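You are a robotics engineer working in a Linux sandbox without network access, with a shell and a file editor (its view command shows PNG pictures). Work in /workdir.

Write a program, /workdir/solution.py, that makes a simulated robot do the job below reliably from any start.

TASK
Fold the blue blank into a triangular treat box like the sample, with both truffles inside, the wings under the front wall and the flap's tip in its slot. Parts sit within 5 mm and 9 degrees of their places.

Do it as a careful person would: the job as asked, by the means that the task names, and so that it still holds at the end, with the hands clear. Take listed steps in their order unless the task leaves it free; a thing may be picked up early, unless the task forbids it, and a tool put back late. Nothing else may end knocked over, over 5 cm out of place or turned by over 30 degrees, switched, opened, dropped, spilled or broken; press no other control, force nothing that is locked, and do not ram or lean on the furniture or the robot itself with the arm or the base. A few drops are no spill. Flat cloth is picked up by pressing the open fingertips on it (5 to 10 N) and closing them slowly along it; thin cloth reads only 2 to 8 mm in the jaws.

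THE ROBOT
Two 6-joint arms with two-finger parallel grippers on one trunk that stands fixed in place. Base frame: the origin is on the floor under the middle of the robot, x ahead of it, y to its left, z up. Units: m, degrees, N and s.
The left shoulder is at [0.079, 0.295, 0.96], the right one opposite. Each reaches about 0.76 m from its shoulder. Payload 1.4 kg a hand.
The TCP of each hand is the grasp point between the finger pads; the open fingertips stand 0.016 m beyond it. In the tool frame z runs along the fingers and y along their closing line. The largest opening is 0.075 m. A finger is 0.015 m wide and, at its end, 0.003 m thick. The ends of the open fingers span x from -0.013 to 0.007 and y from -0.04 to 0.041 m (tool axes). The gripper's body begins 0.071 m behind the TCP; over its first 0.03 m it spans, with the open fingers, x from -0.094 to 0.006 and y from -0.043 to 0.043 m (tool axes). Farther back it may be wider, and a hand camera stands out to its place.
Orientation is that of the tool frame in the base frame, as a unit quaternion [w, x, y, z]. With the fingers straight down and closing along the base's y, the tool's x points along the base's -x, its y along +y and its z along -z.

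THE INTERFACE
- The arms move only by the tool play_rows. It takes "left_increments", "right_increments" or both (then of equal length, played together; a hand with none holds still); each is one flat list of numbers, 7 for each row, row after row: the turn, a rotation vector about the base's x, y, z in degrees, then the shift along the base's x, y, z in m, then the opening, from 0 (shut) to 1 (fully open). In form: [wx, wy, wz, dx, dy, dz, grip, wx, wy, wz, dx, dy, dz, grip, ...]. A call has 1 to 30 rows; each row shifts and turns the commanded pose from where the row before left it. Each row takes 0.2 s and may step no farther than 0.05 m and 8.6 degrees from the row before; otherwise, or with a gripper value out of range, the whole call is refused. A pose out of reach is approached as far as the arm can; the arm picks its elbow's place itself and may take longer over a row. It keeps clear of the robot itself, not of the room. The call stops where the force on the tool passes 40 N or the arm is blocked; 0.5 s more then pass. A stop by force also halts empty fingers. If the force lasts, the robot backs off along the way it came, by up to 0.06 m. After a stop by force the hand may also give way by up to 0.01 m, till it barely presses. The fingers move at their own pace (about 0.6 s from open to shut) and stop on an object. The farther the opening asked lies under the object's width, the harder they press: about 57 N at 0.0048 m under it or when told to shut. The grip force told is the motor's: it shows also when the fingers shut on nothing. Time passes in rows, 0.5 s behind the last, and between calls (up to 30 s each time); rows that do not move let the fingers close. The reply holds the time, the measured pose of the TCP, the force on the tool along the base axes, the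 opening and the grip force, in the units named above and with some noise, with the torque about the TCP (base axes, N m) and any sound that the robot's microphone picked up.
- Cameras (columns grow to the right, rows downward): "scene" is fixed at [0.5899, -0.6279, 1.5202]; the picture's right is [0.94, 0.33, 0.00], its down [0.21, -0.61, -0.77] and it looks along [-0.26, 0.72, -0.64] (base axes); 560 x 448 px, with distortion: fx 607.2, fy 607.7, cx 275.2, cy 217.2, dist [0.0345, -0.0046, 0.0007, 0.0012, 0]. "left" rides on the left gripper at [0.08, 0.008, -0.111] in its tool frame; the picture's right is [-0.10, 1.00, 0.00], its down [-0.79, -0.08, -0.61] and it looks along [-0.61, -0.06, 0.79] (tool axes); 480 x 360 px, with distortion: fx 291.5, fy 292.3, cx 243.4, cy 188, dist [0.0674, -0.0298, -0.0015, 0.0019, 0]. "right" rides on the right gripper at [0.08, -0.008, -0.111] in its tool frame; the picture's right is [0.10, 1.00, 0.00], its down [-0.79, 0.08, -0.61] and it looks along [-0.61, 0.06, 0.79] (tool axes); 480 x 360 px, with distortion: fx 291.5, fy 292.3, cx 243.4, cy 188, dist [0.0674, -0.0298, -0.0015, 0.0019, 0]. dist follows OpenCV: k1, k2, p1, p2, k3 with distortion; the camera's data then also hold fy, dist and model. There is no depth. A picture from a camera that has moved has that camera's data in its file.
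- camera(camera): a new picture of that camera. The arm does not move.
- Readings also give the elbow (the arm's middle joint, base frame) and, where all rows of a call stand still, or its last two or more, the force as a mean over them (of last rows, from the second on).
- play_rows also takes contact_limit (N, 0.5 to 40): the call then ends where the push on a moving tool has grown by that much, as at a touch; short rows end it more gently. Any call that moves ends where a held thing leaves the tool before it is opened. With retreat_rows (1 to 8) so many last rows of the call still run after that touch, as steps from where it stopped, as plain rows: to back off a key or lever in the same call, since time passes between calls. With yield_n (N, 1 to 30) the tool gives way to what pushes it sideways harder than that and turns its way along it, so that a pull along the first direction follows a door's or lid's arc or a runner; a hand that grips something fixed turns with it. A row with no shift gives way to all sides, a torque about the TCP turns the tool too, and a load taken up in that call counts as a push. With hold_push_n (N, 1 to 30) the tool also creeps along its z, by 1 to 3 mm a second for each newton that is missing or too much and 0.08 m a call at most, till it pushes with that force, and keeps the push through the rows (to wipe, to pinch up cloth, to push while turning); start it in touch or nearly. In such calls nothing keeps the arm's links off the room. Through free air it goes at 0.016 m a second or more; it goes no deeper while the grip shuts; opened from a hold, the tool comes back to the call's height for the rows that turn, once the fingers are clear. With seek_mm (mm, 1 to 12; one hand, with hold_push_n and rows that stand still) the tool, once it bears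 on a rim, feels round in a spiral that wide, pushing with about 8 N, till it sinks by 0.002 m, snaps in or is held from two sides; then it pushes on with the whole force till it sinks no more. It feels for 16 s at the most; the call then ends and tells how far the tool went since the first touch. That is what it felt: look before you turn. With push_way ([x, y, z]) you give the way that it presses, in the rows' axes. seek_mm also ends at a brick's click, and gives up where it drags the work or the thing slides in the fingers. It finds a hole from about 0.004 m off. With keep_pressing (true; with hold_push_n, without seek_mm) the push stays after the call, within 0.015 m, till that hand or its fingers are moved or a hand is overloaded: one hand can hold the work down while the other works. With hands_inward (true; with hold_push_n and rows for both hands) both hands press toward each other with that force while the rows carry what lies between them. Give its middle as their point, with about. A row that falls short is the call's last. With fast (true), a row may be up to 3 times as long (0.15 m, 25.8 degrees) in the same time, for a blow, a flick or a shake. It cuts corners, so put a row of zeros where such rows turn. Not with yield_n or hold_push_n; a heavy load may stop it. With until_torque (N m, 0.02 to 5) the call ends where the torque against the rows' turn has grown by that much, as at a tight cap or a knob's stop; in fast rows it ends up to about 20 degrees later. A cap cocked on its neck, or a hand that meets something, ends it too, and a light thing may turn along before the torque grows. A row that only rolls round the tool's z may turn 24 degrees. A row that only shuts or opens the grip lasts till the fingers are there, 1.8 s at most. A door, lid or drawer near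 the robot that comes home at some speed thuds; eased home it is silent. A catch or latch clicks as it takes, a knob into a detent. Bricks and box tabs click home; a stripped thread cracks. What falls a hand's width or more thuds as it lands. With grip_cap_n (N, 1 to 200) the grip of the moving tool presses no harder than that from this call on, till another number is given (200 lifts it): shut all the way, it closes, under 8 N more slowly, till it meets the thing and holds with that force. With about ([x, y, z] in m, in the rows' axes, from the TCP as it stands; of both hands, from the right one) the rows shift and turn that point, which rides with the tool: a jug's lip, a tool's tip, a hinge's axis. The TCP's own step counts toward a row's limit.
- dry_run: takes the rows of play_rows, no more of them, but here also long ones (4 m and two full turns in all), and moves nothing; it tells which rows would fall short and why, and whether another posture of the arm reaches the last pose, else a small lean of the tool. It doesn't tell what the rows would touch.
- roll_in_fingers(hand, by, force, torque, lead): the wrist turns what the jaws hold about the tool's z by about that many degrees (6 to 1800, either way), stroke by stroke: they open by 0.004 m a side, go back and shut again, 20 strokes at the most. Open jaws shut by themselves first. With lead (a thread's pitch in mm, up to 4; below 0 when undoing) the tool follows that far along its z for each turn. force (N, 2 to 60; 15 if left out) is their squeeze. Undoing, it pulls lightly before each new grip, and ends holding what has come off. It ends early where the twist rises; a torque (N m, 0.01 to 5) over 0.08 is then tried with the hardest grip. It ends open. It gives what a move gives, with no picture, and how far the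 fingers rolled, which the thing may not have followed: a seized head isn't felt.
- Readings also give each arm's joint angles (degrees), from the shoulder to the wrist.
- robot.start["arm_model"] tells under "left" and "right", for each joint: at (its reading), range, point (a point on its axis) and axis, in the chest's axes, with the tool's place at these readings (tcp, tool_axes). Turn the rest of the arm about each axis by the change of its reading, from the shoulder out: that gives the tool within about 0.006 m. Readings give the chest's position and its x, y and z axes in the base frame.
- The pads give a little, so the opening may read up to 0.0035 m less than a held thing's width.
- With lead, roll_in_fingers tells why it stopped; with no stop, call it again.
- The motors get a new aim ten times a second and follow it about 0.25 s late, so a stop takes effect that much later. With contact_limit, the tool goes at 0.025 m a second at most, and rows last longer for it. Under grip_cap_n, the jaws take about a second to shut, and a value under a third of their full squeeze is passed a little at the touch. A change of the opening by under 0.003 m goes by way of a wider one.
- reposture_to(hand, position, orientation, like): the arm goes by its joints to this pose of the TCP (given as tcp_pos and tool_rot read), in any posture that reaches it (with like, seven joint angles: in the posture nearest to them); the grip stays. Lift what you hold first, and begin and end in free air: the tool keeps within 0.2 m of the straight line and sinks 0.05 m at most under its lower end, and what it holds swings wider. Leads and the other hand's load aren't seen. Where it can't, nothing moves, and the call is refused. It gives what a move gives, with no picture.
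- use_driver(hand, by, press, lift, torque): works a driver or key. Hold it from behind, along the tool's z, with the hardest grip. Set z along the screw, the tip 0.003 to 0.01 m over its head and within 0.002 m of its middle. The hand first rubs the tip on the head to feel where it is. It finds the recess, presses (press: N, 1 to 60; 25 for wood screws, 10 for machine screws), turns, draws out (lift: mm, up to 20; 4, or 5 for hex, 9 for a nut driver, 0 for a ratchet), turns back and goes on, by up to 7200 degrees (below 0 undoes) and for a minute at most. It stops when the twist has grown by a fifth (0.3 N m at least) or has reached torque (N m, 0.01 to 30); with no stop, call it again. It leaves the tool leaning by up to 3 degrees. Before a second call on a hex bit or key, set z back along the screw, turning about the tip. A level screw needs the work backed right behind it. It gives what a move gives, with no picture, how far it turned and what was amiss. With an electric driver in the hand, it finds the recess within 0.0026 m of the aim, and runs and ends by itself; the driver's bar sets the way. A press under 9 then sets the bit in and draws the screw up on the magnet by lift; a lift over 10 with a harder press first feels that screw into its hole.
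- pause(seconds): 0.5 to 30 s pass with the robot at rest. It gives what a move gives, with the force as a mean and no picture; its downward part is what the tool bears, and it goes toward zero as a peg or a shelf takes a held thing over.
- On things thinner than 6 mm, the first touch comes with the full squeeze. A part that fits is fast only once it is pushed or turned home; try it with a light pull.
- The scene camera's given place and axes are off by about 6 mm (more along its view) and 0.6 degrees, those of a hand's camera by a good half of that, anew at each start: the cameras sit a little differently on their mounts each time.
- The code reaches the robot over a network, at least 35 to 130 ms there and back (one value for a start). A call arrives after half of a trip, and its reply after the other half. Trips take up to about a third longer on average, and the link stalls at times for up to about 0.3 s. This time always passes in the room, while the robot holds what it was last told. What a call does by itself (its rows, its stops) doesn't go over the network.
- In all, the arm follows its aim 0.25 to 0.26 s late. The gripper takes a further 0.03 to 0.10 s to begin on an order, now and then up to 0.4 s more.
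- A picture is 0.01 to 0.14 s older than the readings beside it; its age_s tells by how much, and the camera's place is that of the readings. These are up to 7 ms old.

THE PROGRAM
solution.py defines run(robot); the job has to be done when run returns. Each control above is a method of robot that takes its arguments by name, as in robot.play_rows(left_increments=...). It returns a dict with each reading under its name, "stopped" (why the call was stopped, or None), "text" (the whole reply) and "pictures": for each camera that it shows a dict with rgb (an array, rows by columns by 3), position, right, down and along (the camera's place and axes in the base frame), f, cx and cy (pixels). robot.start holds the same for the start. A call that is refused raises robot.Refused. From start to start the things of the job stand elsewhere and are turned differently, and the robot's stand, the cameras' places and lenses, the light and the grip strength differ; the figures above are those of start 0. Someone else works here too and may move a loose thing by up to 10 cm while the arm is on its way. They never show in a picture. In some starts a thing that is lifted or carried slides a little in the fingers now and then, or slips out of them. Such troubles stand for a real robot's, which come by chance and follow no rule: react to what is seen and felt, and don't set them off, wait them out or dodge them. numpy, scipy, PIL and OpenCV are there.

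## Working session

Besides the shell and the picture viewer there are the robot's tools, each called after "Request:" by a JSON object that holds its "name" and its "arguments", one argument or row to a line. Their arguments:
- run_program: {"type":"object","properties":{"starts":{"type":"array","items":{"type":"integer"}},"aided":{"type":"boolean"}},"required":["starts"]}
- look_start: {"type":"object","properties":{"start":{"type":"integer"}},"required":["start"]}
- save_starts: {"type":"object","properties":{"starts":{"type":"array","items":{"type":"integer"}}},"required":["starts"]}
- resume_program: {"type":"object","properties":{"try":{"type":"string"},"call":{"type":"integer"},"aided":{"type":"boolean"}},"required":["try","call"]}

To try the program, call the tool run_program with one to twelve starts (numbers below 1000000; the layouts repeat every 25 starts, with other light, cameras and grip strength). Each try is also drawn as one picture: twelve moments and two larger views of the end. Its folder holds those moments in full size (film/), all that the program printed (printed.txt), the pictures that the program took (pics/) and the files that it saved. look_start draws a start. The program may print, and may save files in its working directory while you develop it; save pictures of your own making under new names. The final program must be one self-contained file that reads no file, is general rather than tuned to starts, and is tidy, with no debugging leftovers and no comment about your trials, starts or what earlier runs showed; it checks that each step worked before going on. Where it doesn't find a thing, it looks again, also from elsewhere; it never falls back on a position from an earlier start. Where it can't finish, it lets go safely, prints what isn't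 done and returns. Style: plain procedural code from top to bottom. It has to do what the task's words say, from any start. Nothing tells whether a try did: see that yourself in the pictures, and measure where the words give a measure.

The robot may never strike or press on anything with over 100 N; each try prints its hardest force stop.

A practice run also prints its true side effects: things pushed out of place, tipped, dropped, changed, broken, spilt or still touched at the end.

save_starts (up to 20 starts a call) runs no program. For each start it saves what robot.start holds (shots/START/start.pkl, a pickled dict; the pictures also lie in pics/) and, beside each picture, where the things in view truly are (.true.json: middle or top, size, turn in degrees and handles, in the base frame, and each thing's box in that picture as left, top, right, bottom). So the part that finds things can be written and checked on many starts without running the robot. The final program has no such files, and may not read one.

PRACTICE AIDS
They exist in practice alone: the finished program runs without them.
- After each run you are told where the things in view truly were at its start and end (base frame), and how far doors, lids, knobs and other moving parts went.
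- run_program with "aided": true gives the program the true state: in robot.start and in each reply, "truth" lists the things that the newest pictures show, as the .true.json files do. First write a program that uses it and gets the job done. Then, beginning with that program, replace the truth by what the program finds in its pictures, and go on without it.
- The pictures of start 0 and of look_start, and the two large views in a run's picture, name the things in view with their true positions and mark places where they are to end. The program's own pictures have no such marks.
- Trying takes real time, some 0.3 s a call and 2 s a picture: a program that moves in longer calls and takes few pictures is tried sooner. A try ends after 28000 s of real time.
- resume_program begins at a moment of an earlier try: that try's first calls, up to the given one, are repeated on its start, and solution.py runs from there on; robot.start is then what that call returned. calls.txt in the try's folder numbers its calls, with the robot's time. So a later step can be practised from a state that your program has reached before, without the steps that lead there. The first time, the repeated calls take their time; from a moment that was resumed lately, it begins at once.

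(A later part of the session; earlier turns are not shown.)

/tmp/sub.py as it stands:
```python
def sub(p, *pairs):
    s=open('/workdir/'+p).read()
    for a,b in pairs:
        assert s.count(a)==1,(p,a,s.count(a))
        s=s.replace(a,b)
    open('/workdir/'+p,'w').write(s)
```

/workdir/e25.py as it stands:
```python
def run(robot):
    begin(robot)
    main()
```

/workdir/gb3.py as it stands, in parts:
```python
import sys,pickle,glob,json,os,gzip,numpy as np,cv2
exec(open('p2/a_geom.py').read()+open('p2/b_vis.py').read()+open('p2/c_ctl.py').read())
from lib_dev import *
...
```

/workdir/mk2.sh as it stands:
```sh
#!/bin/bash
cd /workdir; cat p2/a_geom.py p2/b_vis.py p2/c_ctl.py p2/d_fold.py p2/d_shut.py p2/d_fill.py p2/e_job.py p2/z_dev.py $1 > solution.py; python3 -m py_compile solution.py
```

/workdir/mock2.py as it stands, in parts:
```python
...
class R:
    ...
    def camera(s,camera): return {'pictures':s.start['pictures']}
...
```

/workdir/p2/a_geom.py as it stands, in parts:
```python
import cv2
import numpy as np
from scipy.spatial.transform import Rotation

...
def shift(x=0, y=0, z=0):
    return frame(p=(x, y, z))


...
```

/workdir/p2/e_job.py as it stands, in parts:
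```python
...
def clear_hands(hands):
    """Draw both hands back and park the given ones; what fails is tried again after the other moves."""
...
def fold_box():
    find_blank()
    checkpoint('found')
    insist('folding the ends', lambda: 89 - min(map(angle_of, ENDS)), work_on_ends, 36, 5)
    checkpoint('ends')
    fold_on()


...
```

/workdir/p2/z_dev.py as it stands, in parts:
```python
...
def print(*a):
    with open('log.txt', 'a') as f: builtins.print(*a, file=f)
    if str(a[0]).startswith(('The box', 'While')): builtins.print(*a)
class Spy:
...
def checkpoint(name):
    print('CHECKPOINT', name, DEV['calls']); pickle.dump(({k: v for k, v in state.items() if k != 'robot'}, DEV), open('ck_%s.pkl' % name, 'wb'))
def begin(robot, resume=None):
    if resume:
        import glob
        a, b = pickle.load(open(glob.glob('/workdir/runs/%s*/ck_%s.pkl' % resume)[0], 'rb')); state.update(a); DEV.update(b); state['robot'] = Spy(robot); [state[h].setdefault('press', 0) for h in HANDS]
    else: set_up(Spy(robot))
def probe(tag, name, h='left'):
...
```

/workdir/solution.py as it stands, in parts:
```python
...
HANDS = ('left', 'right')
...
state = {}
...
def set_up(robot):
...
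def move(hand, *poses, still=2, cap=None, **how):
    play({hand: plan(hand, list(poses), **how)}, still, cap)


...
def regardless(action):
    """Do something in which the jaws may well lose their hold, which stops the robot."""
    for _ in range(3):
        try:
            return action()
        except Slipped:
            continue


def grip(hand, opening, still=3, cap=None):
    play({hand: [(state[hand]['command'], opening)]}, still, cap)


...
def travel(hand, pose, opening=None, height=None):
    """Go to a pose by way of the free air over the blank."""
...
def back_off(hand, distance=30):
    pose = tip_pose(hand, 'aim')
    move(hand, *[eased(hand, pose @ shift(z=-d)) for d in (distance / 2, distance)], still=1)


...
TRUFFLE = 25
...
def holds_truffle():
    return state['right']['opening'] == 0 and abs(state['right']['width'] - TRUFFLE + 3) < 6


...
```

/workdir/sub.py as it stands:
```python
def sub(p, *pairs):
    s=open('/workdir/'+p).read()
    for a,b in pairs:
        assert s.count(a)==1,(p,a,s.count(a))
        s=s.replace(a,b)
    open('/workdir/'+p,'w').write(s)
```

```bash
cd /workdir && cat p2/d_shut.py p2/d_fill.py
```

```text
# ---------------------------------------------------------------- closing the box, with both hands
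# The right hand's two fingertips push the front, the left hand pushes the back against them.

RIDGE = 72.2  # from the back's crease
PROP = 36  # where the left hand's lower finger bears on the back
BRACE = 2.5  # N with which the hands hold the walls shut


def polar(length, angle):
    return length * np.array([cos(angle), sin(angle)])


def at_front(angle, overlap, tilt, beyond=0):
    """The right hand's pose whose two open fingers hold the front at this angle, reaching overlap below its edge."""
    x, z = polar(LENGTH['front'], angle) - polar(overlap, max(126 - tilt, angle)) + polar(CARD / 2, angle - 90)
    return crease('front') @ shift(x - beyond, 0, z) @ turn_z(180) @ turn_y(-tilt) @ DOWN @ shift(x=7)


def at_back(angle, height, lean, tilt, beyond=0, bend=0, opening=0):
    """The left hand's pose, leaning outward, whose lower finger holds the back at this angle, height from its crease."""
    face = max(107 - lean, angle + bend)
    end = polar(RIDGE, angle) + polar(LENGTH['flap'], angle + bend)
    x, z = end - polar(RIDGE + LENGTH['flap'] - height, face) + polar(CARD / 2 + 3 * max(0, sin(180 - lean - face)), face - 90)
    x, z = (x, z) - polar(opening / 2, -lean)
    return fingers(crease('back'), x - beyond, 0, z, -lean, tilt, outward(crease('back')))


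def sweep_back(deepest=108):
    """The right hand pins the base while the left bends the raised back over with its shut fingers."""
    def pin():
        return blank()['base'] @ shift(0, -20, 0.5) @ turn_z(90) @ turn_y(-43) @ DOWN

    def under(angle, tilts, beyond=0):
        height, lean, tilt = (np.interp(angle, (24, 64), ends) for ends in ((104, 62), (34, 60), tilts))
        return at_back(angle, height, lean, tilt, beyond)

    def before():
        return under(angle_of('back'), tilts, -12)
    rest = rest_angle(deepest)
    tilts = choose('left', lambda t: [under(20, t, -12), under(rest - 8, t, -25), under(64, t), under(deepest, t)],
                   [(first, last) for first in TILTS for last in TILTS if last >= first], 'the back')
    aim('right', lambda: shift(z=90) @ pin() @ shift(z=-40), 30)
    move('right', pin() @ shift(z=-50), pin() @ shift(z=-8), opening=0, step=12)
    settle('right', 1.5)
    move('right', pin(), press=9)
    st('pinned', 'right', cam='right')
    aim('left', lambda: shift(z=45) @ before(), 30)
    move('left', shift(z=25) @ before(), before(), opening=0, step=10)
    settle('left', 1.5)
    st('before', cam='left', name='back')
    move('left', *[under(a, tilts) for a in np.linspace(angle_of('back'), deepest, 16)], still=3)
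    st('swept', cam='left', name='back')
    move('left', *[under(a, tilts) for a in np.linspace(deepest, rest - 8, 10)], under(rest - 8, tilts, -25), still=0)
    move('left', eased('left', shift(z=50) @ tip_pose('left', 'aim')), still=0)
    expect('back', rest, 6)
    move('right', pin() @ shift(z=-10), pin() @ shift(z=-70))
    may_have_moved(8, 4)


def flap_sweep(first, last):
    """Lean and opening with which the left hand's upper finger holds the flap at angles from first to last."""
    keys = []
    for angle in np.linspace(first, last, 25):
        x, z = polar(RIDGE - PROP, 120) + polar(22, 120 + angle) + polar(CARD / 2, 30 + angle) - polar(CARD / 2, 30)
        keys.append((angle, np.degrees(np.arctan2(z, -x)), np.hypot(x, z)))
    return np.array(keys)


def wall_stages():
    """Rows of: the front's angle and overlap; the back's angle, where the left hand bears on it, its lean; the flap's give; the push.

    Low walls are pushed by their top edges, which cannot lift the blank. If the flap is bent, the front goes in ahead of it."""
    front, back = angle_of('front'), angle_of('back')
    overlap = min(27, LENGTH['front'] * sin(front) - 13)
    if angle_of('flap') < 12:
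        stages = [(front, overlap, back, 96, 8, 0, 0), (max(front, 38), overlap, 86, 96, 12, 6, 0),
                  (max(front, 50), overlap, 95, 70, 50, 0, 0.4), (72, 27, 102, 45, 60, 0, 0.9), (100, 27, 110, PROP, 60, 0, 1.5)]
    else:
        stages = [(front, overlap, back, 50, 60, 0, 0), (75, 27, back, 50, 60, 0, 0.4),
                  (95, 27, 88, 45, 60, 0, 0.9), (112, 27, 104, PROP, 60, 0, 1.5)]
    return np.array(stages + [(120, 27, 120, PROP, 60, 0, BRACE)])


def shut_walls():
    """Both hands push the walls shut against each other; gives the left hand's tilt."""
    def left(tilt):
        return at_back(*stages[0, 2:5], tilt, -8 - stages[0, 4] / 4)

    def right(tilt):
        return at_front(*stages[0, :2], tilt, -8)
    stages = wall_stages()
    tilt = choose('left', lambda t: [shift(z=45) @ left(t), left(t), at_back(100, PROP, 60, t), at_back(120, PROP, 25, t, opening=32)], TILTS, 'the back')
    slant = choose('right', lambda t: [right(t), at_front(120, 27, t, 3)], (42, 45), 'the front')
    aim('right', lambda: shift(z=105) @ right(slant), FULL_OPENING)
    move('right', shift(z=40) @ right(slant), shift(z=10) @ right(slant), step=12)
    aim('left', lambda: shift(z=45) @ left(tilt) @ shift(z=8 - stages[0, 4]), 30)
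    move('left', shift(z=30) @ left(tilt), left(tilt), opening=0, step=10)
    settle('left', 1.5)
    move('right', right(slant), step=5)
    settle('right', 1.5)
    st('before', cam='left', name='back')
    across, risen = blank()['base'][:3, 1], 0
    for first, last in zip(stages, stages[1:]):
        rows = {hand: [] for hand in HANDS}
        for front, overlap, *back, bend, push in np.linspace(first, last, 7)[1:]:
            rows['right'] += plan('right', [at_front(front, overlap + risen, slant)], push=push * across, step=30, turn=8)
            rows['left'] += plan('left', [at_back(*back, tilt, bend=bend)], push=-push * across, step=30, turn=8)
        play(rows, still=0)
        risen = np.clip(tip_pose('right')[2, 3] - tip_pose('right', 'aim')[2, 3], 0, 15)
        st('pushed L %s %s R %s' % (where('left', 'back'), (inv(crease('back')) @ tip_pose('left', 'aim'))[:3, 3], (inv(crease('front')) @ tip_pose('right', 'aim'))[:3, 3]), 'right', cam='right', name='front')
    expect('front', rest_angle(120), 15)
    expect('back', rest_angle(130), 15)
    state['doubt']['flap'] = 30
    return tilt


def shut_flap(tilt):
    """The left hand opens along the back, turns its upper finger over the ridge and shuts till the tip clicks."""
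    def turn_to(leans, widths, still, push=BRACE):
        poses = [at_back(120, PROP, lean, tilt, opening=width) for lean, width in zip(leans, widths)]
        move('left', *poses, opening=widths, push=-push * blank()['base'][:3, 1], still=still, cap=8)
    keys = flap_sweep(0, 120)
    turn_to([63] * 7 + [60, 55, 50, 45], np.minimum(np.arange(1, 12) / 7, 1) * keys[0, 2], 2)
    st('spread', cam='right', name='back')
    widths = np.arange(keys[0, 2], 33, -JAW_STEP)[1:]
    state['sounds'] = ''
    turn_to(np.interp(widths, keys[::-1, 2], keys[::-1, 1]), widths, 3)
    st('flap', cam='right', name='back')
    for width in np.arange(widths[-1], 16, -JAW_STEP)[1:]:
        regardless(lambda: 'click' in state['sounds'] or turn_to([18], [width], 3, BRACE / 2))
        st('home', cam='right', name='back')
    if 'click' in state['sounds']:
        for name in ('front', 'back', 'flap'):
            expect(name, 120, 10)
    may_have_moved(15, 8)
    regardless(lambda: play({'left': plan('left', [at_back(120, PROP, 25, tilt, opening=50)], 50),
                             'right': plan('right', [tip_pose('right', 'aim')])}))
    back_off('left', 60)
    back_off('right', 40)
# ---------------------------------------------------------------- the truffles, with the right hand

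TRUFFLE = 25
MIDDLE = 10  # of a truffle, over what it lies on
DISH_FLOOR = 4


def clearance(pose, opening, points):
    """How far the nearest of the points is from the fingers and the gripper's body."""
    x, y, z = apply(inv(pose), points).T
    y = np.abs(y) - opening / 2
    fingers_gap = np.max([z, x - 2 - np.minimum(6, -0.3 * z), 0.81 * (0.73 * z - 7 - x), -y, 0.95 * (y - 3 + 0.33 * z)], 0)
    return np.minimum(fingers_gap, np.max([86 + z, np.abs(x) - 100, y + opening / 2 - 43], 0)).min()


def surface_of(truffles):
    ring = [(*polar(TRUFFLE / 2, angle), z) for angle in range(0, 360, 30) for z in (0, 8)]
    return np.reshape(truffles, (-1, 1, 3)) + ring


def around_truffle(middle, tilt, lean, roll, opening, floor):
    """The pose around a truffle, raised if the fingertips would come lower than floor, and by how much."""
    pose = upright('right', middle, 0) @ inv(DOWN) @ turn_x(lean) @ turn_y(-tilt) @ DOWN @ turn_z(roll) @ shift(2.5, 0, 5.5)
    ends = [(x, y * (opening / 2 + 3), 0) for x in (-7, 2) for y in (-1, 1)]
    raised = max(0, TABLE + floor - apply(pose, ends)[:, 2].min())
    return shift(z=raised) @ pose, raised


def hand_turns(point):
    """Tilts, leans and rolls of the right hand, as upright as its reach allows."""
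    least = choose('right', lambda tilt: [upright('right', point, tilt)], range(4, 50, 4), 'the truffle')
    return [(tilt, lean, roll) for tilt in (least, least + 5) for lean in (0, 12, -12) for roll in range(-105, 106, 15)]


def truffles_in_view(picture, floor):
    return gold_balls(picture, tip_pose('right') @ state['right']['mount'], floor + MIDDLE)


def is_inside(spot):
    """Whether a point, given in the blank's frame, is over the base."""
    return (np.abs(spot[:2]) < (48, 33)).all()


def loose_truffles(near, radius, floor=DISH_FLOOR):
    """The truffles that the right hand's camera shows outside the box and near a point, the nearest first."""
    seen = truffles_in_view(state['robot'].camera(camera='right')['pictures']['right'], floor)
    seen = [t for t in seen if not is_inside(apply(inv(blank()['base']), t)) and np.linalg.norm((t - near)[:2]) < radius]
    return sorted(seen, key=lambda t: np.linalg.norm(t - near))


def count_truffles():
    """Look into the box. A truffle that was put in and shows neither there nor beside it lies under a wing."""
    survey('right', 0 if holds_truffle() else FULL_OPENING)
    seen = [apply(inv(blank()['base']), t) for t in truffles_in_view(state['right']['picture'], CARD)]
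    seen = [t for t in seen if np.linalg.norm(t) < 125]
    hidden = sorted(state['inside'], key=lambda t: min([np.linalg.norm(t - other) for other in seen], default=0))[len(seen):]
    state['inside'] = [t for t in seen if is_inside(t)] + hidden
    print('   inside', state['inside'], len(hidden))


def find_truffle():
    """Look over the table to the right of the box, and then round it."""
    for offset in ((-25, -240), (-25, -140), (40, -300), (-25, -370), (0, -40), (80, -160), (0, 100)):
        spot = np.array([*(state['home'] + offset), TABLE])
        travel('right', view_of('right', spot, free_height()), FULL_OPENING)
        found = loose_truffles(spot, 130)
        if found:
            return found
    raise Trouble('no truffle is to be seen')


def pick_truffle():
    """Take a truffle gently, from where the camera last shows it; one that has strayed, after feeling what it lies on."""
    def around(turn):
        return around_truffle(truffle, *turn, opening, floor + 2.5)

    def worth(turn):
        pose, raised = around(turn)
        return min(7, clearance(pose, opening, obstacles)) - 2 * raised - abs(turn[2]) / 60
    opening, floor = TRUFFLE + 14, DISH_FLOOR
    truffle, *others = found = find_truffle()
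    untouched = state.setdefault('untouched', found)
    state['untouched'] = [t for t in untouched if np.linalg.norm(t - truffle) > 20]
    obstacles = np.vstack([rim_points(blank()), *surface_of(others)])
    turn = choose('right', lambda t: [around(t)[0]], sorted(hand_turns(truffle), key=worth)[::-1], 'the truffle')
    travel('right', shift(z=50) @ around(turn)[0], opening)
    for height in (24, 0) if len(untouched) > len(state['untouched']) else (24, -12, 0):
        seen = loose_truffles(truffle, 20, floor)
        print('   truffle', truffle, seen, turn, floor, [np.array(t['centre']) * 1000 for n, t in DEV['truth'].items() if n.startswith('gold')])
        if not seen:
            raise Trouble('the truffle is not where it was')
        truffle = seen[0]
        pose = around(turn)[0]
        move('right', shift(z=24) @ pose, shift(z=height) @ pose, step=10 if height >= 0 else 4)
        if height < 0:
            floor += tip_pose('right')[2, 3] - pose[2, 3] + 3
            st('felt', 'right')
            move('right', shift(z=24) @ pose, step=10)
        settle('right', 1.5)
    st('around', 'right', cam='right')
    state['taken from'] = pose
    grip('right', 0, still=8)
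    st('gripped', 'right', cam='right')
    move('right', shift(z=30) @ pose, step=10)
    if not holds_truffle():
        raise Trouble('the truffle is not in the fingers')


def holds_truffle():
    return state['right']['opening'] == 0 and abs(state['right']['width'] - TRUFFLE + 3) < 6


def way_into_box():
    """The choice of spot and hand turn, and the function that gives the poses from above the box down to that spot."""
    def poses(option):
        (u, v), turn = option
        return [around_truffle(apply(base(), (u * share, v, MIDDLE + 2 + z)), *turn, opening, 3)[0] for share, z in ((0.3, 50), (0.5, 25), (1, 0))]

    def worth(option):
        path = poses(option)
        middles = [apply(pose, (-2.5, 0, -5.5)) for pose in path]
        room = [clearance(pose, opening, obstacles) for pose in path]
        room += [np.linalg.norm(obstacles - middle, axis=1).min() - TRUFFLE / 2 + 3 for middle in middles]
        room += [np.linalg.norm(other[:2] - option[0]) - TRUFFLE + 6 for other in state['inside']]
        return min(8, *room) - (middles[-1][2] - TABLE) / 2

    def base():
        return panel_frames(state['estimate'][PLACE], ())['base']
    opening, obstacles = TRUFFLE + 6, np.vstack([rim_points(blank()), *apply(base(), surface_of(state['inside']))])
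    options = [((u, v), turn) for turn in hand_turns(base()[:3, 3]) for u in (-21, -15, -10, 15, 21) for v in (-8, -2)]
    option = choose('right', poses, sorted(options, key=worth)[::-1], 'the box')
    print('   into', option, worth(option))
    return lambda: poses(option)


def fill():
    """Bring one more truffle into the box."""
    poses = way_into_box()
    if not holds_truffle():
        pick_truffle()
    aim('right', lambda: shift(z=30) @ poses()[0], 0, 80)
    move('right', *poses()[:2], step=12)
    settle('right', 1.5)
    if not holds_truffle():
        raise Trouble('the truffle has slipped out')
    st('over', 'right', cam='right')
    regardless(lambda: move('right', poses()[2], step=8))
    state['inside'].append(apply(inv(blank()['base']) @ poses()[2], (-2.5, 0, -5.5)))
    st('down', 'right', cam='right')
    grip('right', TRUFFLE + 7.5)
    st('released', 'right', cam='right')
    move('right', *poses()[1::-1], step=12, still=0)
```

```bash
cd /workdir && cat p2/e_job.py; cat digest.sh
```

```text
# ---------------------------------------------------------------- the job


def draw_back(hand):
    """Take a hand off the blank; the right one keeps a truffle that it holds."""
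    arm = state[hand]
    arm['aim'] = arm['q']
    if tip_pose(hand)[2, 3] < TABLE + free_height() - 10:
        move(hand, tip_pose(hand), opening=0 if hand == 'right' and holds_truffle() else min(FULL_OPENING, arm['width'] + 10))
        back_off(hand, 50)


def clear_hands(hands):
    """Draw both hands back and park the given ones; what fails is tried again after the other moves."""
    moves = [(draw_back, hand) for hand in HANDS] + [(park, hand) for hand in hands]
    for action, hand in moves:
        try:
            action(hand)
        except Trouble:
            if len(moves) < 10:
                moves.append((action, hand))


def insist(what, missing, step, tries=6, allowed=0, review=survey):
    """Repeat a step until the pictures show nothing missing; toward the last try a little is allowed."""
    state['to do'] = what
    for attempt in range(tries):
        if missing() <= allowed * attempt / tries:
            return
        try:
            step()
            review()
            state['slack'] = 1
        except Trouble as trouble:
            print('%s: %s' % (what, trouble))
            state['slack'] = 0.4
            clear_hands(['left'] if review is count_truffles else ['right'])
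            may_have_moved(30, 15)
            state['doubt'].update({name: max(6, state['doubt'].get(name, 0)) for name in FOLDS if name != 'tip'})
            review()
    if missing() > allowed:
        raise Trouble('it did not work in %d tries' % tries)


def get_bearings(hand):
    """Look at the blank from several sides, which tells how far this arm's readings are off."""
    survey(hand)
    for lean in (22, -22) if hand == 'left' else (15, -12):
        travel(hand, view_of(hand, blank()['base'][:3, 3], free_height() - 20, lean))
        look(hand)


def find_blank():
    state['to do'] = 'looking for the blank'
    grip('left', 0)
    park('right')
    state['left']['empty squeeze'] = state['left']['squeeze']
    for attempt in range(3):
        picture = state['robot'].camera(camera='scene')['pictures']['scene']
        state['estimate'][PLACE] = flat_candidates(picture, camera_pose(picture))[0][1]
        try:
            get_bearings('left')
        except Trouble:
            park('left')
            continue
        x, y, _ = state['estimate'][PLACE]
        shoulder = state['left']['point'][0]
        state['home'] = np.array([min(x, shoulder[0] + np.sqrt(max(0, 495 ** 2 - (y - shoulder[1]) ** 2)), 495), y])
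        state['closing place'] = np.array([min(state['home'][0], max(x - 35, 440), 480), y - np.clip(y - 170, 0, 25), -26])
        return
    raise Trouble('it is not to be seen')


def work_place(turn):
    """The blank's first place, its ridge this far turned from the left arm's direction."""
    return np.array([*state['home'], heading('left', state['home'])[0] + turn])


def askew(place):
    return wrap(place[2] - heading('left', place)[0])


def bring_to(place, distance=25, turn=10):
    for carries in range(4):
        now, slack = state['estimate'][PLACE], state['slack'] + 0.25 * carries
        if np.linalg.norm(now[:2] - place[:2]) < distance * slack and abs(wrap(now[2] - place[2])) < turn * slack:
            return
        carry(place)
        survey()


def present_ends():
    """Turn the blank until the creases of its ends point along the left arm."""
    def cost(place):
        drift = place[:2] - state['home']
        return (max(0, abs(askew(place) - 82) - 5) + max(0, np.linalg.norm(drift) - 20) / 2
                + max(0, -drift[0] - 10) + max(0, heading('left', place)[1] - 520) / 2)
    highest = max(map(angle_of, ENDS))
    for pushes in range(8):
        if cost(state['estimate'][PLACE]) < (12 if highest < 12 else 25) * state['slack'] ** 2 + 4 * pushes:
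            return
        if highest > 60:
            return bring_to(work_place(82))
        push_flat(cost)


def work_on_ends():
    """Fold the lower end one stage further."""
    present_ends()
    name = min(ENDS, key=lambda end: angle_of(end) - 3 * (end == ENDS[0]) + 100 * (angle_of(end) > 89))
    if angle_of(name) < 12:
        lift(name)
    elif angle_of(name) < 55:
        fold(name, (142, 130))
    else:
        scoop(name, 0, 170)


def work_on_wing(name, turn):
    bring_to(work_place(turn))
    fold_wing(name)


def work_on_wall(name):
    bring_to(state['closing place'])
    raise_wall(name)


def work_on_tip():
    """Bend the tip up, crease it flat, and ease it back if it then rests too far over."""
    bring_to(state['closing place'], 35, 15)
    if angle_of('tip') < 25:
        turn_tip(130, 90, 6)
        inspect_tip(65)
    elif angle_of('tip') < 90:
        scoop('tip', 0, 178)
        inspect_tip(95)
    else:
        square = slope_of('back', 'flap') + 89
        turn_tip(square, square, crease('tip')[2, 3] - TABLE)
        inspect_tip(90)


def straighten(name):
    """Pinch an end that leans outward and set it upright; the right one is first brought within reach."""
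    if name == 'right end':
        bring_to(work_place(100), 30, 20)
    carry(state['estimate'][PLACE].copy(), [name])


def work_on_back():
    bring_to(state['closing place'], 20, 8)
    park('left')
    if not state['right']['seen']:
        get_bearings('right')
    sweep_back()
    park('right')


def shut_box():
    bring_to(state['closing place'], 90, 36)
    park('left')
    shut_flap(shut_walls())
    park('right')


def fold_box():
    find_blank()
    checkpoint('found')
    insist('folding the ends', lambda: 89 - min(map(angle_of, ENDS)), work_on_ends, 36, 5)
    checkpoint('ends')
    fold_on()


def fold_on():
    for name, turn in (('right wing', 143), ('left wing', 35)):
        insist('folding the ' + name, lambda: 72 - angle_of(name), lambda: work_on_wing(name, turn), 6, 12)
    checkpoint('wings')
    insist('raising the back', lambda: 14 - angle_of('back'), lambda: work_on_wall('back'), 6)
    checkpoint('raised')
    insist('bending the tip', lambda: abs(angle_of('tip') - 90) - 4.5, work_on_tip, 10, 4)
    checkpoint('tip')
    insist('raising the front', lambda: 26 - angle_of('front'), lambda: work_on_wall('front'), 6, 10)
    for name in ENDS[::-1]:
        insist('setting the %s upright' % name, lambda: 86 - angle_of(name), lambda: straighten(name), 4, 5)
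    checkpoint('front')
    insist('folding the back', lambda: 42 - angle_of('back'), work_on_back, 6)
    checkpoint('back')
    park('left')
    insist('putting the truffles in', lambda: 2 - len(state['inside']), fill, 8, review=count_truffles)
    checkpoint('filled')
    insist('shutting the box', lambda: 100 - angle_of('back'), shut_box, 5)


def put_truffle_back():
    travel('right', shift(z=40) @ state['taken from'], 0)
    move('right', state['taken from'], step=10)
    grip('right', TRUFFLE + 10)
    back_off('right', 40)


def main():
    try:
        fold_box()
        print('The box is shut with both truffles inside.')
    except (Trouble, state['robot'].Refused) as trouble:
        print('The box is not finished; stopped while %s: %s.' % (state['to do'], trouble))
    if holds_truffle():
        clear_hands(['left'])
        put_truffle_back()
    clear_hands(HANDS)
#!/bin/bash
# digest.sh run : troubles and key events per start
for d in /workdir/runs/$1*; do echo "== $(basename $d)"; grep -E 'False|ERR|STOP|^[a-zA-Z]+ .*: |CHECK|!!|inside' $d/log.txt | sed -E 's/CHECKPOINT /@/; s/stopped in row/row/; s/\(left hand\): the/L/; s/\(right hand\): the/R/; s/; the comman[a-z ]*/ /; s/ j \[[^]]*\]//; s/array//g; s/ +/ /g; s/the arm was //' | cut -c1-${2:-110} | awk '/^@/{printf "%s ",$0; next} {print ""; printf "%s ",$0}'; echo; done
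```

```bash
cd /workdir && ./digest.sh 085 140 | grep -v '^L[lr] ' | cut -c1-260; ls runs | tail -9
```

```text
== 085_start23
@found 9 
 STOP 401 row 4 R held thing left the tool; the comma 0.075 0.1 
putting the truffles in: row 4 R held thing left the tool  
 inside [] 0 
 inside [([-8.9, 4.5, 11.5])] 0 
 inside [([14.9, 2.6, 11.5]), ([-9.4, 6.3, 11.5])] 0 @filled 476 
 !! 507 heard: click 
The box is shut with both truffles inside. 
== 085_start24
@found 9 
 inside [([-6.5, 1.5, 11.5])] 0 
 inside [([14.1, 5.4, 11.5]), ([-7.5, 8.7, 11.5])] 0 @filled 410 
 !! 436 heard: click 
The box is shut with both truffles inside. 
== 085_start25
@found 9 @ends 147 @wings 207 @raised 239 @tip 308 @front 323 @back 353 
 STOP 373 row 5 R held thing left the tool; the comma 0.0749 0.1 
putting the truffles in: row 5 R held thing left the tool  
 inside [] 0 
 inside [([-8.7, 12.9, 11.5])] 0 
 inside [([ 8.8, -1. , 11.5]), ([-9. , 13.8, 11.5])] 0 @filled 445 
 !! 477 heard: click 
The box is shut with both truffles inside. 
== 085_start26

 STOP 26 row 1 L force on the tool passed its limit a 0.0582 3.9 
folding the ends: row 1 L force on the tool passed its limit at 40 N (the readings are from after the stop)  @ends 177 @wings 247 @raised 277 @tip 346 @front 360 @back 404 
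 inside [([-3.4, -0.2, 11.5])] 0 
 inside [([-3.2, 4.9, 11.5]), ([18.1, 2.6, 11.5])] 0 @filled 463 
 !! 494 heard: click 
The box is shut with both truffles inside. 
== 085_start27
@found 9 
 STOP 17 row 20 L force on the tool passed its limit 0.0396 0.1 
folding the ends: row 20 L force on the tool passed its limit at 40 N (the readings are from after the stop)  @ends 215 
 STOP 417 row 19 L held thing left the tool; the comma 0.0 45.5 
raising the front: row 19 L held thing left the tool  
 inside [([-5.7, 2.4, 11.5])] 0 
 inside [([-9.2, 1.8, 11.5]), ([27.9, 1.3, 11.5])] 0 @filled 571 
 !! 603 heard: click 
The box is shut with both truffles inside. 
== 085_start28
@found 9 @ends 134 @wings 195 @raised 226 @tip 291 @front 307 @back 337 
 inside [([-3.8, 6.4, 11.5])] 0 
putting the truffles in: the truffle is not where it was 
 inside [([-3.9, 5.8, 11.5])] 0 
 inside [([-3.4, 6.5, 11.5]), ([23.7, 1.8, 11.5])] 0 @filled 411 
 !! 439 heard: click 
The box is shut with both truffles inside. 
== 085_start29
@found 9 
 STOP 212 row 16 L force on the tool passed its limit 0.0333 1.7 
folding the ends: row 16 L force on the tool passed its limit at 40 N (the readings are from after the stop)  @ends 246 @wings 312 @raised 343 @tip 412 @front 426 
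folding the back: a pose is out of the left arm's reach @back 486 
 inside [([-3.7, 2.5, 11.5])] 0 
 inside [([11.1, 5.6, 11.5]), ([-9.2, 8.4, 11.5])] 0 @filled 545 
 !! 579 heard: click 
The box is shut with both truffles inside. 
== 085_start33
@found 9 
bending the tip: the fingers missed the tip 
 inside [([12.7, 5. , 11.5])] 0 
 inside [([-7.5, 3.8, 11.5]), ([14.8, 5.2, 11.5])] 0 @filled 447 
 !! 479 heard: click 
The box is shut with both truffles inside. 
084_start15
085_start23
085_start24
085_start25
085_start26
085_start27
085_start28
085_start29
085_start33
```

```bash
cd /workdir && cp -r p2 p2_bak13 && python3 - <<'EOF'
from sub import sub
sub('p2/e_job.py',
("""    checkpoint('ends')
    fold_on()


def fold_on():
""", """    checkpoint('ends')
"""),
("""        except Trouble:
            if len(moves) < 10:""", """        except (Trouble, state['robot'].Refused):
            if len(moves) < 10:"""),
("""def put_truffle_back():
    travel('right', shift(z=40) @ state['taken from'], 0)
    move('right', state['taken from'], step=10)
    grip('right', TRUFFLE + 10)
    back_off('right', 40)


def main():
    try:
        fold_box()
        print('The box is shut with both truffles inside.')
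    except (Trouble, state['robot'].Refused) as trouble:
        print('The box is not finished; stopped while %s: %s.' % (state['to do'], trouble))
    if holds_truffle():
        clear_hands(['left'])
        put_truffle_back()
    clear_hands(HANDS)
""", """def put_truffle_back():
    \"\"\"Set a truffle that the right hand still holds down where it was taken from.\"\"\"
    for _ in range(3):
        if not holds_truffle():
            return
        clear_hands(['left'])
        try:
            travel('right', shift(z=40) @ state['taken from'], 0)
            move('right', state['taken from'], step=10)
            grip('right', TRUFFLE + 10)
        except (Trouble, state['robot'].Refused) as trouble:
            print('putting the truffle back: %s' % trouble)


def run(robot):
    set_up(robot)
    try:
        fold_box()
        print('The box is shut with both truffles inside.')
    except (Trouble, robot.Refused) as trouble:
        print('The box is not shut, and %d of 2 truffles are inside. Stopped while %s: %s.'
              % (len(state['inside']), state['to do'], trouble))
    put_truffle_back()
    clear_hands(HANDS)
"""),
("    for attempt in range(3):\n        picture = state['robot'].camera(camera='scene')", "    for _ in range(3):\n        picture = state['robot'].camera(camera='scene')"),
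)
sub('p2/a_geom.py', ("import cv2\nimport numpy as np\n", '''"""Fold the blue blank into a triangular treat box with both truffles inside.

The left hand creases the ends, the wings, the flap's tip and the long walls. The right hand
puts the truffles in. Both then push the walls shut, and the left presses the tip into its slot.

A model of the blank (its place and its crease angles) and of the arms' reading errors is fitted
to the hand cameras' pictures after every step; a step is repeated until the pictures show it done.
"""
import cv2
import numpy as np
'''))
sub('p2/z_dev.py', ("    else: set_up(Spy(robot))", "    else: _set_up(Spy(robot))\n_set_up = set_up\ndef set_up(robot): begin(robot, RESUME)\nRESUME = None"))
EOF
echo "" > e25.py
cat > final.py <<'EOF'
import re
text = '\n\n'.join(open('/workdir/p2/%s.py' % n).read() for n in 'a_geom b_vis c_ctl d_fold d_shut d_fill e_job'.split())
lines = [l for l in text.split('\n') if not re.match(r"\s+(st\(|checkpoint\(|state\['fits'\]|print\('   )", l)]
text = re.sub(r'\n{4,}', '\n\n\n', '\n'.join(l.rstrip() for l in lines)).rstrip() + '\n'
open('/workdir/solution.py', 'w').write(text)
EOF
python3 final.py && python3 -m py_compile solution.py && wc solution.py && grep -n "DEV\|print(\|pickle\|open(" solution.py; awk 'length>125' solution.py | wc -l; awk 'length>135' solution.py | wc -l; python3 -m pyflakes solution.py 2>&1 | head; python3 - <<'EOF'
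import ast,re
src=open('/workdir/solution.py').read(); t=ast.parse(src)
for n in t.body:
    names=[n.name] if isinstance(n,(ast.FunctionDef,ast.ClassDef)) else [x.id for tt in getattr(n,'targets',[]) for x in ast.walk(tt) if isinstance(x,ast.Name)]
    for k in names:
        if len(re.findall(r'\b'+k+r'\b',src))<2: print('unused',k)
for f in ast.walk(t):
    if isinstance(f,ast.FunctionDef):
        st={x.id for x in ast.walk(f) if isinstance(x,ast.Name) and isinstance(x.ctx,ast.Store)}|{a.arg for a in f.args.args}
        ld={x.id for x in ast.walk(f) if isinstance(x,ast.Name) and isinstance(x.ctx,ast.Load)}
        if st-ld-{'_'}: print(f.name, st-ld-{'_'})
EOF
awk 'length>125 {print NR": "length}' solution.py | tr '\n' ' '; cat mock2.py | head -60
```

```text
 1603  9575 74433 solution.py
1432:            print('%s: %s' % (what, trouble))
1591:            print('putting the truffle back: %s' % trouble)
1598:        print('The box is shut with both truffles inside.')
1600:        print('The box is not shut, and %d of 2 truffles are inside. Stopped while %s: %s.'
27
8
python3.13: No module named pyflakes
unused run
266: 143 413: 127 489: 137 540: 136 672: 126 721: 132 732: 130 747: 127 751: 128 785: 127 841: 130 849: 132 851: 127 940: 129 941: 130 963: 145 1028: 128 1058: 144 1062: 140 1094: 127 1142: 127 1186: 134 1188: 128 1193: 129 1208: 154 1364: 147 1406: 126 """kinematic dry run of solution.py on the saved layouts: python mock2.py [starts]"""
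import runpy,sys,numpy as np,io,contextlib
from lib_dev import *
g=runpy.run_path('solution.py'); G=g['run'].__globals__; S=G['state']
HULL=np.array([(x,y,z) for x in np.linspace(-98,2,6) for y in (-43,0,43) for z in (-86,-108,-130)]+[(x,y,z) for x in (40,70,96) for y in (-30,0,30) for z in (-115,-140)]
   +[(x,y,z) for x in (-80,-16) for y in (-30,30) for z in (-160,-190,-220)],float)
THINGS=[]; BUMP={}; G['FRICTION']*=0; G['STIFFNESS']*=1e9
def bump(h,rows):
    import inspect
    step=[f.function for f in inspect.stack(0) if f.function not in('bump','play','move','travel','aim','grip','settle','back_off','let_go','pinch')][0]
    for q,w in rows:
        P=G['apply'](G['forward'](S[h],q),np.vstack([HULL]+[[(x,s*(w/2+3+.33*k),-k) for s in(1,-1) for x in (2,-7-.73*k)] for k in (0,25,50,70)]))
        for n,T,half in THINGS:
            d=np.abs(G['apply'](T,P))-half; d=(np.linalg.norm(np.maximum(d,0),axis=1)+np.minimum(d.max(1),0)).min()
            if d<10: k=(step,n); BUMP[k]=min(BUMP.get(k,99),round(d))
def things(i):
    THINGS.clear(); BUMP.clear()
    for t in truth(i):
        if 'blank' in t['name'] or 'size' not in t or 'yaw' not in t: continue
        c=np.array(t['centre'])*1000; half=np.array(t['size'])*500
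        if ' of the ' in t['name']: half=np.array([half.max()*.6]*3)
        if c[2]+half[2]>756 and c[0]<850 and -450<c[1]<650: THINGS.append((t['name'][:12] if 'mint' not in t['name'] else 'mint',G['inv'](G['shift'](*c)@G['turn_z'](t['yaw'])),half))
def play(rows_of,still=2,cap=0):
    G['DEV']['calls']+=1; S['sounds']='click' if cap==8 and rows_of['left'][-1][1]<29 else S['sounds']
    for h,rows in rows_of.items():
        bump(h,rows)
        a=S[h]; a['command'],a['opening']=rows[-1]; a['q']=a['aim'].copy(); a['width']=a['opening']; a['squeeze']=9; a['torque']=np.zeros(3); a['force']=0; a['width']+=10*(cap==5)
def look(h): S['doubt']={}; S[h]['seen']=True; S[h]['picture']=0; return True
G['loose_truffles']=lambda near,radius,floor=4:[np.array([*(S['home']+d),764.]) for d in ((-60,-230),(-55,-280))]
G['truffles_in_view']=lambda p,h:[G['apply'](G['blank']()['base'],(u,0,11)) for u in (15,-15)[:S.get('n',0)]]
G['holds_truffle']=lambda:S['right']['opening']==0 and S.get('held')==S.get('n',0)+1
_pick=G['pick_truffle']; _count=G['count_truffles']
def pick(): S['held']=S.get('n',0)+1; _pick()
def count(): S['n']=S.get('held',0); _count()
G.update(pick_truffle=pick,count_truffles=count,check_pinch=lambda n:0,print=lambda *a,**k:None if str(a[0]).startswith('   ') else print('<<',*a,[f.name for f in __import__('traceback').extract_tb(sys.exc_info()[2])][-5:] if sys.exc_info()[2] else '',S['estimate'][12:15].round(),'>>',end=' '))
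ch=G['choose']
def choose(h,f,o,what):
    r=ch(h,f,o,what)
    if what not in ('a pose','a view','the truffle') and (len(sys.argv)<3 or what in __import__('os').environ.get('W','').split(',')): print('%s:%s'%(what.replace('the ','')[:9],str(r).replace(' ','')),end=' ')
    return r
G.update(play=play,look=look,checkpoint=lambda n:None,st=lambda *a,**k:None,choose=choose)
class R:
    Refused=RuntimeError
    def camera(s,camera): return {'pictures':s.start['pictures']}
for i in map(int,sys.argv[1:] or [17]):
    things(i); r=R(); r.start=start(i); S.clear(); G['DEV']['calls']=0; print('\n#',i,end=' ')
    try: g['run'](r); print('OK',G['DEV']['calls'],' '.join('%s/%s:%d'%(*k,v) for k,v in BUMP.items() if k[0]!='pick_truffle'),end='')
    except G['Trouble'] as e: print('TROUBLE',e,S['estimate'][12:15],[f.name+':'+f.line[:30] for f in __import__('traceback').extract_tb(e.__traceback__)[2:-1]],end='')
print()
```

```bash
cd /workdir && awk 'length>125 {print NR": "$0}' solution.py
```

```text
266:     shaded = (level.min(0) == 1) & (panel[0] == panel[1]) & (panel[2] == panel[3]) & (np.abs((faces[panel[1]] * faces[panel[2]]).sum(1)) < 0.8)
413:         arm.update(command=arm['q'], aim=arm['q'], way=np.zeros(6), sag=np.zeros(6), press=0, opening=FULL_OPENING, seen=False)
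489:                                             for hand, rows in numbers.items()}, grip_cap_n=cap or max(SQUEEZE[hand] for hand in rows_of))
540:         arm['sag'] = np.where(np.abs(arm['way']) == 1, lag - arm['way'] * FRICTION, np.clip(arm['sag'], lag - FRICTION, lag + FRICTION))
672:             pixels = project(picture, camera, rim_points(frames, index[step > 0]) + np.c_[grid, np.zeros(len(grid))][:, None])
721:         offset = np.where(step > 0, find_steps(blue, pixels, normal, step, reach), find_lines(sharp, pixels, normal, min(reach, 6)))
732:             change = np.linalg.solve(information + (J.T * weight) @ J, (J.T * weight) @ offset[found] + information @ (prior - x))
747:     for doubt in (state['doubt'], {**state['doubt'], 'arm': 4, 'place': np.maximum(state['doubt'].get('place', 0), (45, 12))}):
751:         astray = [n for n, matched, shown in zip(NAMES, fit['matched'], fit['shown']) if shown > 2 * matched + 3 and n in FOLDS]
785:     return fingers(H, inner + opening / 2 * cos(lean), y, lift + 0.04 * tilt + opening / 2 * sin(lean), lean, tilt, outward(H))
841:                      if apply(blank()['base'], (spot[0] - 10 * cos(way), spot[1] - 10 * sin(way), 0))[0] > state['home'][0] - 85),
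849:         return [fingers(blank()['base'] @ pushed(spot, way, a) @ edge, x - 20 * cos(lean), 0, z + 20 * sin(lean), -lean, tilt, side)
851:     options = [(push, lean, tilt) for push in pushes[:12] for lean, tilt in ((10, 10), (10, 25), (28, 10), (28, 25), (10, 40))]
940:     move('left', *[at_tip(first + (deepest - first) * t, tilt, drop * min(1, 1.5 * t)) for t in np.linspace(0.1, 1, 12)], turn=8)
941:     move('left', *[at_tip(deepest + (last - deepest) * t, tilt, drop * (1 - t)) for t in np.linspace(0.2, 1, 5)], turn=8, still=1)
963:         return held(name, length - inset / cos(slant), y, now, tilt, side, lag=slant), inset * np.tan(np.radians(abs(slant))), inset / cos(slant)
1028:         return [reach_for('left end', 46, -11, angle_of('left end'), tilt, side), held('left end', 32, -11, 97, tilt, side)] + [
1058:         return [on_wing(name, *key) for a, b in zip(keys, keys[1:]) for key in np.linspace(a, b, 2 + int(np.hypot(*np.subtract(b, a)) / 8))[1:]]
1062:         return [on_wing(name, *now) @ shift(z=-22), on_wing(name, *now)] + through(now, (max(now[0], 50), now[1]), (125, 73), (deepest, 73))
1094:     for x, z in ((0, min(12, length / 2)), (touch * cos(deepest), touch * sin(deepest) + (CARD / 2 if name != 'tip' else -1))):
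1142:     x, z = end - polar(RIDGE + LENGTH['flap'] - height, face) + polar(CARD / 2 + 3 * max(0, sin(180 - lean - face)), face - 90)
1186:     """Rows of: the front's angle and overlap; the back's angle, where the left hand bears on it, its lean; the flap's give; the push.
1188:     Low walls are pushed by their top edges, which cannot lift the blank. If the flap is bent, the front goes in ahead of it."""
1193:                   (max(front, 50), overlap, 95, 70, 50, 0, 0.4), (72, 27, 102, 45, 60, 0, 0.9), (100, 27, 110, PROP, 60, 0, 1.5)]
1208:     tilt = choose('left', lambda t: [shift(z=45) @ left(t), left(t), at_back(100, PROP, 60, t), at_back(120, PROP, 25, t, opening=32)], TILTS, 'the back')
1364:         return [around_truffle(apply(base(), (u * share, v, MIDDLE + 2 + z)), *turn, opening, 3)[0] for share, z in ((0.3, 50), (0.5, 25), (1, 0))]
1406:         move(hand, tip_pose(hand), opening=0 if hand == 'right' and holds_truffle() else min(FULL_OPENING, arm['width'] + 10))
```

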